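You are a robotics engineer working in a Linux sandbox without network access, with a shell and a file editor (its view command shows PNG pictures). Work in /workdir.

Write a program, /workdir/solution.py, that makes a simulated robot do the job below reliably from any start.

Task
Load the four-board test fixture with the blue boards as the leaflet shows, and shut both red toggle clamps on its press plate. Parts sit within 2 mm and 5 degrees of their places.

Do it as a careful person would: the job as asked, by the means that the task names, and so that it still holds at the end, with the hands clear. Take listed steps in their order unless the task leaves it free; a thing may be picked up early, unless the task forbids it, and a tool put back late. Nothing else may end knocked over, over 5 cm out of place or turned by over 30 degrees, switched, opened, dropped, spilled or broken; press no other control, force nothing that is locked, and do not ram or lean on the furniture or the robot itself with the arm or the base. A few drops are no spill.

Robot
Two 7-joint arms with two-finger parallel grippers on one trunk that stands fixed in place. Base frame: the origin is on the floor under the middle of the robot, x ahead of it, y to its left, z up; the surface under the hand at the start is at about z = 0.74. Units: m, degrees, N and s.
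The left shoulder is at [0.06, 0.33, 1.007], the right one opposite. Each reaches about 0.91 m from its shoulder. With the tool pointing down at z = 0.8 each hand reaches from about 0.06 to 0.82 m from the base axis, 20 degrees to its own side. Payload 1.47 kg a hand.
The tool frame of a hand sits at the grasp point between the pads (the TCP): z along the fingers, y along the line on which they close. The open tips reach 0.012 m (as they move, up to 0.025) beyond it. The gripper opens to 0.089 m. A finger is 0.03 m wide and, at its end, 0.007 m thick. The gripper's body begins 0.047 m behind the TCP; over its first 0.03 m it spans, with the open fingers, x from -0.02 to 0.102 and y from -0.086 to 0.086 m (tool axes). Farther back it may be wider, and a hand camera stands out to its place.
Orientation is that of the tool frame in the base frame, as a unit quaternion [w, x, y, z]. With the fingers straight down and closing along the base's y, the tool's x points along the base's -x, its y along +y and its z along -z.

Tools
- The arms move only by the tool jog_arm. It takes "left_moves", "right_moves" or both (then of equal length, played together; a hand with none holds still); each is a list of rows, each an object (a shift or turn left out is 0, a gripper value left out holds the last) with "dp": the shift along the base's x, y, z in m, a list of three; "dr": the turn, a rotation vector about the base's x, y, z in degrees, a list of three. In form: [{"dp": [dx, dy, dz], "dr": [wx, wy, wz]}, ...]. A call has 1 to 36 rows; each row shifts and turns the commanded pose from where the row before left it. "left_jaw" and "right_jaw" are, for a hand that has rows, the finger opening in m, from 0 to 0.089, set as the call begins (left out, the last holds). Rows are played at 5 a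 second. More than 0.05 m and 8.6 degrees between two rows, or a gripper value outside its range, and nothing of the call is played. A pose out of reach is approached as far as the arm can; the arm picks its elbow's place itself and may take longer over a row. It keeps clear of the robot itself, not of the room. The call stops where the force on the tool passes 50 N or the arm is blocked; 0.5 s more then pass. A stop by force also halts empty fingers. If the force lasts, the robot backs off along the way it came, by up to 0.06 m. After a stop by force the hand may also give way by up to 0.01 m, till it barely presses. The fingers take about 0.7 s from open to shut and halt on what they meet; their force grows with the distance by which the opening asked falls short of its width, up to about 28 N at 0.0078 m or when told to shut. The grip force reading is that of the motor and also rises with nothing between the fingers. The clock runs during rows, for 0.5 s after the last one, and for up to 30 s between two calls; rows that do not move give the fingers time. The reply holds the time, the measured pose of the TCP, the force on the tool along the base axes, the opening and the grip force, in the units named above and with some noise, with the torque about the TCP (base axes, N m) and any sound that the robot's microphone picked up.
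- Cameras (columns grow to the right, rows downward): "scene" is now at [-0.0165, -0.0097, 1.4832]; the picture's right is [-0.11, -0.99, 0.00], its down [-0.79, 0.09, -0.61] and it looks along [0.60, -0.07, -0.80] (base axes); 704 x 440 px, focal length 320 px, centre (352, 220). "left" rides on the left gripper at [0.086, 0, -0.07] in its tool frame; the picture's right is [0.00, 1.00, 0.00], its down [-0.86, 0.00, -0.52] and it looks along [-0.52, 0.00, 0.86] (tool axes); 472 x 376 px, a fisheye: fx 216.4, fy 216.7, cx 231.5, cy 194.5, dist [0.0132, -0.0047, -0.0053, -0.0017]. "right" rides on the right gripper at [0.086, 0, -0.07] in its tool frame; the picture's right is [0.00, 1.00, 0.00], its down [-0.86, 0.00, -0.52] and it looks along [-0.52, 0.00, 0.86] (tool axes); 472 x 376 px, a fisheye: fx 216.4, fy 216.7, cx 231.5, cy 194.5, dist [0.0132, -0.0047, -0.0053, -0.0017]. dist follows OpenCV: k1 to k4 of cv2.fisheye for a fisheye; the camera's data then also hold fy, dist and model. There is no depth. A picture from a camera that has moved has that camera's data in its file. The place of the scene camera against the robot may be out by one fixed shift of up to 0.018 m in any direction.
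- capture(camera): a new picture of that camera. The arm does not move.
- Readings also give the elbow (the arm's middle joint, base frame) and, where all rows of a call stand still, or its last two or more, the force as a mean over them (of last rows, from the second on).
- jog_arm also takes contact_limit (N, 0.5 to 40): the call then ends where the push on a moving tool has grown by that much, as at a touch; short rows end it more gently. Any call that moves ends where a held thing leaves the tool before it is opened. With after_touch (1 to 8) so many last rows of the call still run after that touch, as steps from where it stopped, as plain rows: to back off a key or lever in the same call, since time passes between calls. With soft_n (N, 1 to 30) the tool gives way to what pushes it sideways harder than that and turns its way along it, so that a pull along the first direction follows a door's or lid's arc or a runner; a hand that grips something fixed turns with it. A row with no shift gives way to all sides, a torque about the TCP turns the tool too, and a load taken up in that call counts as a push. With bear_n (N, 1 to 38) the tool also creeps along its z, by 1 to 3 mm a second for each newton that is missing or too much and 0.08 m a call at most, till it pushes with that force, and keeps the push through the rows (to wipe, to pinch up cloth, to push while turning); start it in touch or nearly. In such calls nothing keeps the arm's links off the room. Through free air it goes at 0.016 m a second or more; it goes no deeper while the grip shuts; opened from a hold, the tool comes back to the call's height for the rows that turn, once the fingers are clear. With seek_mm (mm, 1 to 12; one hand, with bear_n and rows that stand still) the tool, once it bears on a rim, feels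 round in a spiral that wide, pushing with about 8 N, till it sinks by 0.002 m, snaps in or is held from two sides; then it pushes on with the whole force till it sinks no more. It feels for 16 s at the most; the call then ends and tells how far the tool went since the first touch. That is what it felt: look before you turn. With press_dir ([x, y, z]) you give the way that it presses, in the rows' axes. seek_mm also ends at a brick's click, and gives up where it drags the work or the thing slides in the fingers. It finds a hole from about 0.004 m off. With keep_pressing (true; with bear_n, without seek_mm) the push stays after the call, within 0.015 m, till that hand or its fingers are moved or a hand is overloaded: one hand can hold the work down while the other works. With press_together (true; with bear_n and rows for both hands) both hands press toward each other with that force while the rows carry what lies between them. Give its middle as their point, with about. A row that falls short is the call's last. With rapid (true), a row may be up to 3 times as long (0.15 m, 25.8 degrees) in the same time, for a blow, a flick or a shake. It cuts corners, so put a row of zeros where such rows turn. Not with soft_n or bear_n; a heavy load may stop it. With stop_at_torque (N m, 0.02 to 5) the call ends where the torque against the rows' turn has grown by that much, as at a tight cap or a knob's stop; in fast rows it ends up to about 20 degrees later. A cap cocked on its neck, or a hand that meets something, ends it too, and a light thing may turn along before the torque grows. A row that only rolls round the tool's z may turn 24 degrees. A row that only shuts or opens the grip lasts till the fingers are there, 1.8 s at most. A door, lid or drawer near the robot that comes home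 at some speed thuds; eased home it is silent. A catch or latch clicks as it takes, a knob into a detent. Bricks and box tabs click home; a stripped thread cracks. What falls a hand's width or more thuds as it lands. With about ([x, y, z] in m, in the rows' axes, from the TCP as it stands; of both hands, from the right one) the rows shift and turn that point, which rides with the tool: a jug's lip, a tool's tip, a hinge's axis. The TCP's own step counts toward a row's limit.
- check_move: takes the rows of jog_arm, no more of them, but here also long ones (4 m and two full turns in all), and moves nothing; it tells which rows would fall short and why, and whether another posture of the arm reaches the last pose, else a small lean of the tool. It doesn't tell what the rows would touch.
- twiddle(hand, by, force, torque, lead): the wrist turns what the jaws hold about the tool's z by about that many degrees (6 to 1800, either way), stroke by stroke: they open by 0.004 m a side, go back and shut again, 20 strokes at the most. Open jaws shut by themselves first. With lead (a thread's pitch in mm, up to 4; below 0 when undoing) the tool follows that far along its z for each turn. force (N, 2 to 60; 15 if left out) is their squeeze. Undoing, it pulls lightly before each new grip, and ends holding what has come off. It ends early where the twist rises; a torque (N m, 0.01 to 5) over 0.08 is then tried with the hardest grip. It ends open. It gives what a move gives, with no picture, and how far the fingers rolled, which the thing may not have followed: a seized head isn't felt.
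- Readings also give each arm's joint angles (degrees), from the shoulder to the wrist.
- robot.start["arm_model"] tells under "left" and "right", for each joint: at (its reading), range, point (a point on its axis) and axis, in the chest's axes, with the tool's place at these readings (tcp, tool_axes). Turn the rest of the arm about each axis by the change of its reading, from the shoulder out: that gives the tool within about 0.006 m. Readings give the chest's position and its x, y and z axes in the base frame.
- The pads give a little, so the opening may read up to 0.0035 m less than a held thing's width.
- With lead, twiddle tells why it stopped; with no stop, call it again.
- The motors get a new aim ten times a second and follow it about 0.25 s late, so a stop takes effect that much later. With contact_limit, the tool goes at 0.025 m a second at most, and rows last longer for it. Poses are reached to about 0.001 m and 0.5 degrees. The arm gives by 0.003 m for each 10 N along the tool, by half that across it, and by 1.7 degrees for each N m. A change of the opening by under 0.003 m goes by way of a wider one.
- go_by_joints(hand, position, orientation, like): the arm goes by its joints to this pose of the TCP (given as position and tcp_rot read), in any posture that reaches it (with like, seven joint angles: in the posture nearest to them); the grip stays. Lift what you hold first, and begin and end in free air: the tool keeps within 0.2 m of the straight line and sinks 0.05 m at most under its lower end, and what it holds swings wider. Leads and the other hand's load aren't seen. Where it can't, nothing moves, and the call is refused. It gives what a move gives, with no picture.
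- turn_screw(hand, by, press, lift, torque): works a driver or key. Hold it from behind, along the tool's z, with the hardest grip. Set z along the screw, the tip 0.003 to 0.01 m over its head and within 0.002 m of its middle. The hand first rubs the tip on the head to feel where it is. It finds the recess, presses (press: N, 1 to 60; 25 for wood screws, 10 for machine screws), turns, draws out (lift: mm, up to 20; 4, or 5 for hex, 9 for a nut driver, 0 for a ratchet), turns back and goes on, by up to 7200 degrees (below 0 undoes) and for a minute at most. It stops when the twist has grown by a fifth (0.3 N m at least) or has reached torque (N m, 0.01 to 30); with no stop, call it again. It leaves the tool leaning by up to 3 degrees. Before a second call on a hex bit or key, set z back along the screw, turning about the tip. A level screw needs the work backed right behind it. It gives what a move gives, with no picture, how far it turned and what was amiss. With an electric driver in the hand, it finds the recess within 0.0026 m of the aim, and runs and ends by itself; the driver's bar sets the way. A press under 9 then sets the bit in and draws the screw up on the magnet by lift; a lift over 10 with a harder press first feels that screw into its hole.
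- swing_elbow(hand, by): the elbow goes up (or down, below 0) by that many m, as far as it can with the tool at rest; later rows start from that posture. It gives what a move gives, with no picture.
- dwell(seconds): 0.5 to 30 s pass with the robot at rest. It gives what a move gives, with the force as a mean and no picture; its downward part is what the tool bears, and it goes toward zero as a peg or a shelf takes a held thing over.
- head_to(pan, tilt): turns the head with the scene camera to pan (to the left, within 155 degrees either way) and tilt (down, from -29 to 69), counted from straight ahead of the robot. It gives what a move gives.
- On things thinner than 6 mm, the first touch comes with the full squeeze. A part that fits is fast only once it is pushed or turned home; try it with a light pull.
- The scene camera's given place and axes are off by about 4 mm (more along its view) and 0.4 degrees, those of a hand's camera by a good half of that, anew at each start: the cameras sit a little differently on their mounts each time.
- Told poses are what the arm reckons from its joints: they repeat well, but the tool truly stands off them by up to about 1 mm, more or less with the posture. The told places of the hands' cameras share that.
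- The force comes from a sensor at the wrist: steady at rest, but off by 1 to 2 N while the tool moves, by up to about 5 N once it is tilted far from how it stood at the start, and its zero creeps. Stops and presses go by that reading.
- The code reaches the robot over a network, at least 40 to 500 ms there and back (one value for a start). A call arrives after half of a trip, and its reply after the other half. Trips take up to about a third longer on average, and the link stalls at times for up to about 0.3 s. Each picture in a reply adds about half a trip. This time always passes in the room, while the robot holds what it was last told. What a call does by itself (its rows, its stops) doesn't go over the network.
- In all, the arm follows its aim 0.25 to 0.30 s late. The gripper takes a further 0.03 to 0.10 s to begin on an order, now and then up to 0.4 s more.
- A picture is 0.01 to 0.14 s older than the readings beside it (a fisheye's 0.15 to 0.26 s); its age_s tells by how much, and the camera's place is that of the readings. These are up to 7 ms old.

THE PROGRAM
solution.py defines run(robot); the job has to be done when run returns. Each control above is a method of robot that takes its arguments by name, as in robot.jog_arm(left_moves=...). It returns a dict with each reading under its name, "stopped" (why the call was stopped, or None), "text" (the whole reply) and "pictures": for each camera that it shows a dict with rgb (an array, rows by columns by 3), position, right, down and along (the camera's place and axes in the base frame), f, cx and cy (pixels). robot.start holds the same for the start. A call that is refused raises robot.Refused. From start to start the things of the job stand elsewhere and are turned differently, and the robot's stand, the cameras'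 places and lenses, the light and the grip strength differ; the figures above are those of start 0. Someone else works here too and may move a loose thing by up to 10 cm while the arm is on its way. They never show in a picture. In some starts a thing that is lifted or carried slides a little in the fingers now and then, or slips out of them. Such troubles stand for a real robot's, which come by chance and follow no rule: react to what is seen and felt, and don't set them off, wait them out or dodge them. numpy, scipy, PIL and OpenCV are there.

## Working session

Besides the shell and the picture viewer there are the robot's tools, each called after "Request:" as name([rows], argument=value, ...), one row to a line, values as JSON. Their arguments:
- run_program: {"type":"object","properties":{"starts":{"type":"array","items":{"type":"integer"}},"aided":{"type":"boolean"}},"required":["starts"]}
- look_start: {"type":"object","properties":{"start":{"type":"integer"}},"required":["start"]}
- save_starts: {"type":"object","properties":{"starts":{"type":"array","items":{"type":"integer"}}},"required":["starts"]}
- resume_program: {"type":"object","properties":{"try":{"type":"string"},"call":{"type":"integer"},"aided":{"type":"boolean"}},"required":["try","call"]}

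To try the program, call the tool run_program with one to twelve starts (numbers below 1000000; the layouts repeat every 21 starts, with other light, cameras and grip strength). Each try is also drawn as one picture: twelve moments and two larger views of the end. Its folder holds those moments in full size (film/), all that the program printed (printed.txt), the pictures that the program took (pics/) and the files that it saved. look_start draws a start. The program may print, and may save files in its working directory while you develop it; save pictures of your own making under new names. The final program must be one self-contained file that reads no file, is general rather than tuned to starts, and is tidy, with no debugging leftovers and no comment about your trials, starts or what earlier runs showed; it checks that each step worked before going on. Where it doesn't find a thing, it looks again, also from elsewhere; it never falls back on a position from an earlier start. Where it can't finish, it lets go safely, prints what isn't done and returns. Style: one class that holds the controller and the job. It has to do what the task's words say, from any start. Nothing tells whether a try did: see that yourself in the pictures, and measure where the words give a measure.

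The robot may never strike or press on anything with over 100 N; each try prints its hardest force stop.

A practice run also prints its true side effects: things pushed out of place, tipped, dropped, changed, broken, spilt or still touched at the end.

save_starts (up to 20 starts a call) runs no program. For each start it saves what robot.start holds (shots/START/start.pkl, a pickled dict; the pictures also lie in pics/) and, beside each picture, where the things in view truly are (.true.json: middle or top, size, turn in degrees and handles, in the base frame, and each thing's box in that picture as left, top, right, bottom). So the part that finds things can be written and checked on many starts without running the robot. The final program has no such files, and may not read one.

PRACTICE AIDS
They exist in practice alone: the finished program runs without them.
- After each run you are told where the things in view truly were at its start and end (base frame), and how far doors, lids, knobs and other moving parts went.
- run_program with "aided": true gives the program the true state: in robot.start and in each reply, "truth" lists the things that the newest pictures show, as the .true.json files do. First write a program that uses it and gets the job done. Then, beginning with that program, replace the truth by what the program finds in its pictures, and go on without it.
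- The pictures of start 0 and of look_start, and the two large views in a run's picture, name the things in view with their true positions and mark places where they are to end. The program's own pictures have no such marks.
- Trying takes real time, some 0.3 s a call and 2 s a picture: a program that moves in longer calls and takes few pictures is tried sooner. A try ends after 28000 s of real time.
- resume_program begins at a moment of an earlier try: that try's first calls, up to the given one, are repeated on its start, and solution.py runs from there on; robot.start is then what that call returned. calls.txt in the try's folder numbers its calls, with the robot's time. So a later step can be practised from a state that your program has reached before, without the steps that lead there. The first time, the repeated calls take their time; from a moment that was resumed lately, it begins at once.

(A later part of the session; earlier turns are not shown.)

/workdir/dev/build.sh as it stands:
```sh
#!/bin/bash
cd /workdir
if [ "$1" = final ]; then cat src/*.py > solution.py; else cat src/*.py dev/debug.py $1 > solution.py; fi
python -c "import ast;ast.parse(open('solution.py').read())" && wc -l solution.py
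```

```bash
cd /workdir && sed -n 471,760p src/f_job.py
```

```text
        """Measures the thing and notes the seat in which it sits, if any; False if the view does not tell."""
        frame = self.measure(thing, view, IN_HAND, 0.005)
        if frame is None:
            return False
        fits = [np.less(gap(frame, seat), (0.0018, 2.5)).all() for seat in self.seats_in(thing.model, view)]
        thing.frame, thing.seat = frame, fits.index(True) if any(fits) else None
        return True

    def confirm_seats(self, things):
        """Looks at the things from up to three sides till each is seen in a seat; one that never shows is lost."""
        views, seen = [], []
        while things and len(views) < 3:
            views.append(self.look_at(self.fixture[:3, 3], 0.21, unlike=views))
            if views[-1] is None:
                raise RuntimeError('there is no place from which to look at the fixture')
            seen += [thing for thing in things if self.check_seat(thing, views[-1])]
            things = [thing for thing in things if thing.seat is None or all(thing is not other for other in seen)]
        for thing in things:
            if all(thing is not other for other in seen):
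                self.lose(thing)

    def inspect(self):
        """Checks anew what is in the fixture; a press plate that lies on it amiss is laid aside first."""
        for plate in filter(self.on_fixture, self.known(PLATE)):
            if gap(plate.frame, self.fixture @ PLATE.seats[0])[0] < 0.006:
                self.confirm_seats([plate])
            if plate.seat is None and self.known(PLATE) and not self.shift_to(plate, self.free_spots(plate)[:60:4]):
                self.lose(plate)
                raise RuntimeError('there is no way to grasp the press plate')
        if not self.lost and not any(map(self.on_fixture, self.known(PLATE))):
            self.confirm_seats([thing for thing in self.known(NEST) + self.known(BOARD) if any(
                gap(thing.frame, self.fixture @ seat)[0] < 0.005 for seat in thing.model.seats)])
        self.inspected = not self.lost

    # ---- planning a grasp

    def holds(self, hand, model, frames, offsets, usable=True):
        """The tool's poses for each pose, grasp and spin of the part, and what each costs the arm over the offsets."""
        tools = np.array([[[frame @ spin @ grasp.tool for spin in model.spins] for grasp in model.grasps]
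                          for frame in frames])
        flat = tools.reshape(-1, 4, 4)
        slant = np.degrees(np.arccos(np.clip(-flat[:, 2, 2], -1, 1)))
        tips = [[(x * 0.015, y * (grasp.opening / 2 + 0.007), finger_reach(grasp.opening), 1) for x in SIDES for y in SIDES]
                for grasp in model.grasps]
        above = np.einsum('fgsk,gtk->fgst', tools[..., 2, :], tips).min(3) > self.fixture[2, 3] - FIXTURE_HEIGHT
        strain = np.where((slant < 66) & (above & usable).ravel(), 0, np.inf)
        for offset in (np.zeros(3), *offsets):
            able = np.isfinite(strain)
            if able.any():
                further = solve(self.arm(hand), shift(*self.fixture[:3, :3] @ offset) @ flat[able])[1]
                strain[able] = np.maximum(strain[able], further)
        return tools, (strain + (slant / 50) ** 2).reshape(tools.shape[:3])

    def plan(self, thing, goals, entry):
        """The best hand and grasp for taking the thing to one of the goals; None if there is none."""
        model, options, best = thing.model, [], None
        for hand in HANDS:
            room = self.room(hand, thing)
            takes, take_cost = self.holds(hand, model, [thing.frame], [HOVER * UP])
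            gives, give_cost = self.holds(hand, model, goals, entry, np.isfinite(take_cost.min(2, keepdims=True)))
            costs = take_cost.min(2) + give_cost.min(2) + [grasp.cost for grasp in model.grasps] + 0.4 * (hand != self.hand)
            options += [SimpleNamespace(cost=costs[g, k], hand=hand, room=room, goal=g, thing=thing, grasp=model.grasps[k],
                                        takes=(takes[0, k], take_cost[0, k]), gives=(gives[g, k], give_cost[g, k]))
                        for g, k in np.argwhere(np.isfinite(costs))]
        for option in sorted(options, key=lambda option: option.cost):
            if best and option.cost >= best.cost:
                break
            self.detail(option, thing, entry)
            if (option.cost < (best.cost if best else np.inf)
                    and self.way(option.hand, option.exit[-1], option.before, option.grasp.width, thing, option.in_hand)
                    and self.way(option.hand, self.tool(option.hand), option.above, option.grasp.opening)):
                best = option
        return best

    def detail(self, option, thing, entry):
        """Chooses an option's poses at both ends, and adds to its cost for coming near other things."""
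        model, body, room = thing.model, gripper(option.grasp.opening), option.room
        steps = [shift(*self.fixture[:3, :3] @ offset) for offset in entry]

        def easiest(tools, strains, steps):
            spares = [min(clearance(step @ tool, body, room) for step in steps) if np.isfinite(strain) else 0
                      for tool, strain in zip(tools, strains)]
            costs = strains - strains.min() + [tightness(spare) for spare in spares]
            option.cost += costs.min()
            return tools[costs.argmin()]

        option.take = easiest(*option.takes, [shift(), shift(z=HOVER / 2)] if model is POST else [shift()])
        option.give = easiest(*option.gives, [shift(), *steps])
        option.before, option.in_hand = steps[0] @ option.give, inverse(option.grasp.tool)
        option.cost += (gap(self.tool(option.hand), option.take)[1] + gap(option.take, option.give)[1]) / 400
        if not np.isfinite(option.cost):
            return
        x, y, _ = apply(inverse(self.fixture), thing.frame[:3, 3])
        between_clamps = (model is NEST or model is PLATE) and abs(x) < 0.02 and y > -0.085
        if between_clamps or (model is POST and lean(thing.frame) < 45):
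            way = UP
        else:
            way, spare = way_out(option.take, gripper(option.grasp.opening, placed(option.in_hand, model.bulk)), room, HOVER)
            option.cost += min(tightness(spare), 3) + 0.3 * np.linalg.norm(way[:2])
        option.cost += tightness(way_out(option.take, body, room, HOVER, [way])[1])
        option.above = shift(*way * HOVER) @ option.take
        option.exit = [option.above]
        if between_clamps:
            front, over = (self.fixture @ model.seats[0] @ shift(*offset) for offset in model.entry)
            raised = shift(z=max(0, over[2, 3] - thing.frame[2, 3]) / 2) @ thing.frame
            option.exit = [frame @ inverse(option.in_hand) for frame in (raised, over @ shift(y=min(y, 0)), front)]
            option.cost += solve(self.arm(option.hand), option.exit)[1].max()

    # ---- picking and placing

    def relocate(self, thing):
        """Measures a loose thing anew from close by."""
        view = self.capture()
        frame = self.measure(thing, view, LOOSE, 0.01, [turn('z', a) for a in (-4, 0, 4, 176, 180, 184)])
        if frame is None:
            self.lose(thing)
            self.spot(view, [thing.model])
            raise RuntimeError(f'the {thing.model.name} is no longer where it was')
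        lowest = underside(frame, solid(thing.model.bulk))
        thing.frame = shift(z=max(0, self.fixture[2, 3] - FIXTURE_HEIGHT - lowest)) @ frame

    def pick(self, plan):
        """Goes over the thing and takes it up; False if it lies too differently for the plan."""
        thing, name = plan.thing, plan.thing.model.name
        thing.frame = plan.take @ plan.in_hand
        self.use(plan.hand)
        self.travel(plan.above, plan.grasp.opening)
        if thing.model is not POST:
            self.relocate(thing)
        take = thing.frame @ inverse(plan.in_hand)
        above = take @ inverse(plan.take) @ plan.above
        if (gap(take, plan.take)[0] > 0.012 or gap(take, plan.take)[1] > 8
                or clearance(take, gripper(plan.grasp.opening), self.room(self.hand, thing)) < 0.0005):
            return False
        if self.move(blend(take, above, 0.75), take, step=0.005, contact_limit=6):
            if gap(self.tool(), take)[0] > 0.004:
                self.move(above)
                self.lose(thing)
                raise RuntimeError(f'the fingers met something on the way to the {name}')
            self.move(shift(z=0.0015) @ self.tool())
        self.set_jaw(0 if plan.grasp.width < 0.03 else plan.grasp.width - 0.012)
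        if not -0.0045 < self.width() - plan.grasp.width < 0.0025:
            self.set_jaw(plan.grasp.opening)
            self.move(above)
            self.lose(thing)
            raise RuntimeError(f'the fingers missed the {name}')
        thing.in_hand = inverse(self.tool()) @ thing.frame
        thing.in_hand[1, 3] = plan.in_hand[1, 3]
        thing.grasp, thing.seat, self.held = plan.grasp, None, thing
        way_off = [above] if len(plan.exit) == 1 else [tool @ plan.in_hand @ inverse(thing.in_hand) for tool in plan.exit]
        if self.move(*way_off, step=0.005, contact_limit=20):
            self.move(take, step=0.005, contact_limit=8)
            self.release()
            raise RuntimeError(f'the {name} is stuck')
        if thing.model is POST and lean(thing.frame) > 45 and plan.grasp.width < POST_LENGTH:
            self.look_at_post_end()
        return True

    def look_at_held(self):
        """A picture, and from it how the held thing sits in the fingers, in which it may have slid and swung."""
        thing, view = self.held, self.capture()
        if thing.model is not POST:
            changes = [inverse(thing.frame) @ shift(z=-sag) @ self.tool() @ turn('y', swing) @ thing.in_hand
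                       for sag in (0, 0.005, 0.01, 0.015) for swing in (-6, 0, 6)]
            frame = self.measure(thing, view, IN_HAND, 0.005, changes)
            if frame is not None:
                thing.frame, thing.in_hand = frame, inverse(self.tool()) @ frame
        return view

    def look_at_post_end(self):
        """Sees how a post that was taken up lying sits in the fingers, and which of its ends shows."""
        thing, view = self.held, self.capture()
        pinch = shift(z=apply(inverse(thing.in_hand), finger_reach(0) * UP)[2])
        guesses = [thing.frame @ pinch @ turn('x', skew) @ inverse(pinch) @ shift(z=slide)
                   for skew in range(-6, 7, 2) for slide in np.linspace(-0.012, 0.012, 17)]
        best = max((settle(POST, [guess @ flip for guess in guesses], [view], 1e-4, PINCHED, (), 4, (3, 2, 2, 1.5))
                    for flip in (shift(), END_FOR_END)), key=lambda found: found.count)
        if best.quality > 0.55:
            thing.frame, thing.in_hand = best.frame, inverse(self.tool()) @ best.frame

    def look_at_post_swing(self, seat):
        """Holds the post over a plain part of the fixture and sees how far it has swung in the fingers."""
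        thing = self.held
        self.move(self.tool_for(self.fixture @ shift(0.55 * BUSHES[seat][0], 0.045, 0.012)), step=0.005, contact_limit=6)
        view = self.capture()
        thing.in_hand = inverse(self.tool()) @ swung_post(thing.frame, view)

    def aim(self, seat):
        """The pose of the held thing's seat, measured along with the thing in one picture."""
        return self.tool_for(self.seats_in(self.held.model, self.look_at_held())[seat]) @ self.held.in_hand

    def tool_for(self, goal):
        """The tool's pose that brings the held thing to this pose; a post may stand turned any way."""
        if self.held.model is POST:
            goal = goal @ turn('z', heading(inverse(goal) @ self.tool() @ self.held.in_hand))
        return goal @ inverse(self.held.in_hand)

    def hovering(self, goal, stage=-1):
        """The tool's pose at a stage of the held thing's way in to the goal."""
        return self.tool_for(goal @ shift(*self.held.model.entry[stage]))

    def lower(self, goal):
        """Lowers the held thing to the goal; whether it went home. A post that lands early tells how far it has slid."""
        thing = self.held
        step, force = (0.0012, 8) if thing.model is POST else (0.003, 6)
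        self.move(self.tool_for(goal @ shift(z=-0.0007)), step=step, contact_limit=force)
        self.look_at_held()
        short = thing.frame[2, 3] - goal[2, 3]
        if thing.model is POST:
            if short < 0.005 or self.held_by_bush():
                return True
            thing.in_hand = thing.in_hand @ shift(z=min(0, BUSH_DEPTH - short))
            return False
        return short < (0.0045 if thing.model is BOARD else 0.0025)

    def held_by_bush(self):
        """Whether the post is held from the side: if it has slid in the fingers, it is home early."""
        down = self.tool()
        raised = shift(z=0.003) @ down
        self.move(raised)
        before = self.force()
        stopped = self.move(raised @ shift(y=0.004), step=0.001, contact_limit=4)
        inside = bool(stopped or (before - self.force()) @ raised[:3, 1] > 2)
        self.move(raised, *[down] * inside, step=0.003)
        return inside

    def centre(self, goal):
        """Slides the held thing, which is home but has some play, to the middle of its seat."""
        for _ in range(3):
            miss = (goal - self.tool() @ self.held.in_hand)[:2, 3]
            if np.linalg.norm(miss) < 0.0006 or self.move(shift(*miss) @ self.aims[self.hand], contact_limit=4):
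                break

    def place(self, plan, seat):
        """Lines the held thing up over its seat, lowers it home, lets go and checks how it sits."""
        thing, model = plan.thing, plan.thing.model
        self.travel(plan.before @ plan.in_hand @ inverse(thing.in_hand))
        goal = self.aim(seat)
        home = False
        if not self.move(self.hovering(goal, 0), self.hovering(goal), step=0.005, contact_limit=8):
            for trial in TRIALS:
                goal = self.aim(seat) @ trial
                self.trim()
                self.move(self.hovering(goal), step=0.005, contact_limit=8)
                home = self.lower(goal)
                if home:
                    break
                self.move(self.hovering(goal), step=0.01)
                if model is POST:
                    self.look_at_post_swing(seat)
                    self.move(self.hovering(goal), step=0.005, contact_limit=8)
        if not home:
            self.move(self.hovering(goal, 0), step=0.01)
            raise RuntimeError(f'the {model.name} does not go home')
        if model is PLATE:
            self.centre(goal)
        self.release()
        if model is POST:
            thing.frame, thing.seat = self.fixture @ model.seats[seat], seat
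            if not (self.shows_post(thing, self.capture())
                    or self.shows_post(thing, self.look_at(post_middle(thing.frame), 0.2, [self.hand], slant=40))):
                self.lose(thing)
                raise RuntimeError('the guide post was not seen in its bush')
        elif not self.check_seat(thing, self.capture()) or thing.seat is None:
            raise RuntimeError(f'the {model.name} was not seen to sit right')

    def release(self):
        """Opens the fingers a little and lifts them off."""
        thing, self.held = self.held, None
        thing.frame = self.tool() @ thing.in_hand
        self.set_jaw(thing.grasp.opening)
        tool, room = self.tool(), self.room(self.hand, thing)
        way = way_out(tool, gripper(thing.grasp.opening), room, HOVER, open_exits(self.arm(), tool))[0]
        self.move(shift(*way * HOVER) @ self.aims[self.hand], step=0.015)

    def free_spots(self, thing):
        """Poses on the bench where the thing would lie clear of everything and in the open, the nearest first."""
        room = solid(placed(self.fixture, STATION[1:]) + self.clamps() + self.bulks(thing))
        body = solid(placed(shift(), thing.model.bulk, 0.025), wire=True)
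        rest = min(thing.model.rests, key=lambda rest: abs(lean(rest) - lean(thing.frame)))
        spots = [self.fixture @ shift(x, y, -FIXTURE_HEIGHT) @ turn('z', angle) @ rest
                 for x in np.arange(-0.48, 0.43, 0.06) for y in np.arange(-0.3, 0.01, 0.06) for angle in range(0, 360, 45)]
        spots.sort(key=lambda spot: gap(spot, thing.frame)[0] + gap(spot, thing.frame)[1] / 1500)
        return [spot for spot in spots if all(clearance(shift(z=z) @ spot, body, room) > 0 for z in (0, 0.07))]

    def lay(self, spot):
        """Lays the held thing on this spot of the bench."""
        self.travel(shift(z=0.025) @ spot @ inverse(self.held.in_hand))
        self.look_at_held()
        self.move(self.tool_for(shift(z=-0.001) @ spot), step=0.003, contact_limit=5)
```

```bash
cd /workdir && sed -n 761,990p src/f_job.py; dev/build.sh
```

```text
        self.release()

    def put_down(self):
        """Lays the held thing on the nearest free spot that the hand can reach, else on what is under it."""
        thing, body = self.held, gripper(self.held.grasp.opening)
        thing.frame, room = self.tool() @ thing.in_hand, self.room(self.hand)
        for spot in self.free_spots(thing)[:200]:
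            tool = self.tool_for(spot)
            if (np.isfinite(solve(self.arm(), [tool])[1][0]) and clearance(tool, body, room) > 0.002
                    and self.way(self.hand, self.tool(), shift(z=0.025) @ tool, self.width(), thing, thing.in_hand)):
                return self.lay(tool @ thing.in_hand)
        self.move(shift(z=BENCH_HEIGHT - thing.frame[2, 3]) @ self.tool(), step=0.005, contact_limit=5)
        return self.release()

    def shift_to(self, thing, spots):
        """Moves the thing to one of these spots on the bench; False if there is no way to grasp it."""
        for _ in range(3):
            plan = self.plan(thing, spots, [(0, 0, 0.025)]) if spots else None
            if plan is None:
                break
            if self.pick(plan):
                self.lay(plan.give @ plan.in_hand)
                return True
        return False

    def make_room(self, thing):
        """Lays aside the nearest loose part that may keep the fingers from the thing; False if there is none."""
        body = solid(placed(thing.frame, thing.model.bulk), wire=True)

        def apart(model, frame):
            return clearance(shift(), body, solid(placed(frame, model.bulk), wire=True))

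        loose = [other for other in self.things if other is not thing and other.seat is None
                 and any(other.model is model for model in PARTS) and apart(other.model, other.frame) < 0.05]
        return any(self.shift_to(other, [spot for spot in self.free_spots(other) if apart(other.model, spot) > 0.07][:90:4])
                   for other in sorted(loose, key=lambda other: apart(other.model, other.frame)))

    def shift_nearer(self, thing, goals):
        """Lays a thing that no single grasp can bring to its seat on a spot from where one can; False if it cannot."""
        was, spots = thing.frame, []
        for spot in self.free_spots(thing)[:400:3]:
            thing.frame = spot
            onward = self.plan(thing, goals, thing.model.entry)
            if onward:
                spots.append((onward.cost, spot))
            if len(spots) == 24:
                break
        thing.frame = was
        least = min((cost for cost, _ in spots), default=0)
        return any(self.shift_to(thing, [spot for cost, spot in spots if cost < least + more]) for more in (1.2, np.inf))

    def install(self, model):
        """Brings one more part of this kind to a free seat; one that lies on the fixture goes first."""
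        free = [k for k in range(len(model.seats)) if all(thing.seat != k for thing in self.known(model))]
        free = free[:1] if model is POST else free
        goals = [self.fixture @ model.seats[k] for k in free]
        loose = [thing for thing in self.known(model) if thing.seat is None]
        loose = list(filter(self.on_fixture, loose)) or loose
        if not loose:
            raise RuntimeError(f'no {model.name} was found')
        for _ in range(3):
            plans = [plan for plan in (self.plan(thing, goals, model.entry) for thing in loose) if plan]
            if not plans:
                break
            plan = min(plans, key=lambda plan: plan.cost)
            if self.pick(plan):
                return self.place(plan, free[plan.goal])
            loose = [plan.thing]
        if self.shift_nearer(loose[0], goals):
            return None
        freed = self.make_room(loose[0])
        self.lose(loose[0])
        if not freed:
            raise RuntimeError(f'there is no way to grasp the {model.name}')

    # ---- the clamps

    def lever_angle(self, side, view):
        """How far open the view shows the clamp's lever; None if it does not show."""
        fits = [fit(LEVER, self.fixture @ lever_frame(side, angle), [view], (0.001, 0.001, 0.001, 1, 8, 0.01))
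                for angle in range(0, 70, 6)]
        best = max(fits, key=lambda found: found.count)
        return self.swing_of(side, best.frame) if best.count >= 12 else None

    def swing_of(self, side, frame):
        """The angle of a lever whose grip is at this pose."""
        x, _, z = apply(inverse(self.fixture @ lever_frame(side, 0)) @ frame, 0.068 * UP)
        return np.degrees(np.arctan2(x, z))

    def arc(self, side, grasp, first, last, step=2.5):
        """The tool's poses as it swings a lever from one angle to another."""
        angles = np.linspace(first, last, int(abs(last - first) / step) + 2)
        return [self.fixture @ lever_frame(side, angle) @ grasp.tool for angle in angles]

    def plan_lever(self, side):
        options = []
        for hand in HANDS:
            room = self.room(hand, lever=side)
            for grasp in LEVER.grasps:
                ends = self.arc(side, grasp, self.levers[side], -4, 90)
                strain = solve(self.arm(hand), ends + [tool @ shift(z=-HOVER) for tool in ends])[1].max()
                cost = strain + tightness(clearance(ends[0], gripper(grasp.opening), room))
                options.append((cost + sum((180 - lean(tool)) ** 2 for tool in ends) / 4000, hand, grasp, ends[0]))
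        for cost, hand, grasp, take in sorted(options, key=lambda option: option[0]):
            if np.isfinite(cost) and self.way(hand, self.tool(hand), take @ shift(z=-HOVER), grasp.opening):
                return hand, grasp
        raise RuntimeError('a clamp is out of reach')

    def shut(self, side):
        """Takes the clamp's lever between the fingers and swings it upright, till it clicks and is at its stop."""
        hand, grasp = self.plan_lever(side)
        self.use(hand)
        take, *swing = self.arc(side, grasp, self.levers[side], min(self.levers[side], 8))
        self.travel(take @ shift(z=-HOVER), grasp.opening)
        self.heard, reached = '', None
        if not self.move(take, step=0.005, contact_limit=6):
            self.set_jaw(0)
            if abs(self.width() - grasp.width) < 0.004 and not self.play(swing, contact_limit=30):
                for force in (12, 25):
                    self.play(self.arc(side, grasp, self.swing_of(side, self.aims[hand] @ inverse(grasp.tool)), -12, 1.5),
                              contact_limit=force)
                    reached = self.swing_of(side, self.tool() @ inverse(grasp.tool))
                    if 'click' in self.heard:
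                        break
                self.move(self.arc(side, grasp, reached + 1, reached + 1)[0])
            self.set_jaw(grasp.opening)
        self.move(self.aims[hand] @ shift(z=-HOVER), step=0.015)
        seen = self.lever_angle(side, self.capture())
        if reached is None or not ('click' in self.heard or reached < -3):
            self.levers[side] = max(1, next(angle for angle in (reached, seen, self.levers[side]) if angle is not None))
            raise RuntimeError('a clamp did not shut')
        self.levers[side] = 0

    # ---- the job

    def survey(self):
        """Parks both hands, finds the fixture, and learns how each hand's camera sits."""
        self.use(None)
        if self.fixture is None:
            for hand in HANDS:
                self.reset_posture(hand)
            self.find_fixture()
            self.find_leaflet([self.head_view])
        for hand, models in (('left', [NEST]), ('right', [HOLDER, PLATE, BOARD])):
            if hand not in self.fixture_by:
                self.overviews[hand] = self.calibrate(hand)
                self.find_leaflet(self.overviews[hand])
                for view in self.overviews[hand]:
                    self.spot(view)
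                for model in models:
                    self.search(model)

    def survey_posts(self):
        """Measures the posts in their holder from three sides; the pictures later show where one has fallen."""
        holder = self.known(HOLDER)[0]
        views = self.look_round(blend(holder.frame, self.fixture @ POST.seats[1], 0.35)[:3, 3], 0.24, 35, ['right'])
        found = views and settle(HOLDER, [holder.frame], views, 0.012, STANDING, self.clamps())
        if not found or found.quality < 0.5:
            self.things = [thing for thing in self.things if thing.model not in (HOLDER, POST)]
            raise RuntimeError('the post holder does not show clearly')
        holder.frame = found.frame
        for post, socket in zip(self.known(POST), SOCKETS):
            post.frame = fit(POST, holder.frame @ socket, views, UPRIGHT, blockers=self.screens(post)).frame
        self.references = views + self.overviews['right']
        self.surveyed = [(thing.model, thing.frame) for thing in self.things]

    def unfinished(self):
        """The kinds of parts that are not all in their seats, in the leaflet's order."""
        return [model for model in PARTS if sum(thing.seat is not None for thing in self.known(model)) < model.count]

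    def step(self):
        """Does the next thing that is to be done; False if nothing is left."""
        model = next(iter(self.unfinished()), None)
        missing = next((model for model in PARTS if len(self.known(model)) < model.count), None)
        if self.held:
            self.put_down()
        elif len(self.fixture_by) < len(HANDS):
            self.survey()
        elif self.known(HOLDER) and not self.references:
            self.survey_posts()
        elif missing:
            if missing is POST and self.known(HOLDER):
                self.search_post()
            else:
                self.search(HOLDER if missing is POST else missing)
            if len(self.known(missing)) < missing.count:
                raise RuntimeError(f'a {missing.name} was not found')
        elif not self.inspected:
            self.inspect()
        elif model:
            self.install(model)
            self.inspected = model is not BOARD or self.unfinished()[0] is BOARD
        elif any(self.levers.values()):
            self.shut(max(SIDES, key=lambda side: (self.levers[side] > 0, HANDS[side > 0] == self.hand)))
        else:
            self.use(None)
            return False
        return True

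    def run(self):
        troubles = 0
        for _ in range(MOST_STEPS):
            try:
                if not self.step():
                    return print('The fixture is loaded and both clamps are shut.')
            except RuntimeError as trouble:
                print(f'Trouble: {trouble}.')
                self.inspected = self.fixture is None or not self.unfinished()
                troubles += 1
                if troubles == MOST_TROUBLES:
                    break
        return self.give_up()

    def give_up(self):
        try:
            if self.held:
                self.put_down()
            self.use(None)
        except RuntimeError as trouble:
            print(f'Trouble: {trouble}.')
        left = [f'{model.name} not in place' for model in self.unfinished()]
        left += [f'{HANDS[side > 0]} clamp not shut' for side, angle in self.levers.items() if angle]
        print('Not done:', '; '.join(left or ['hands not parked']))


def run(robot):
    FixtureLoader(robot).run()
1977 solution.py
```

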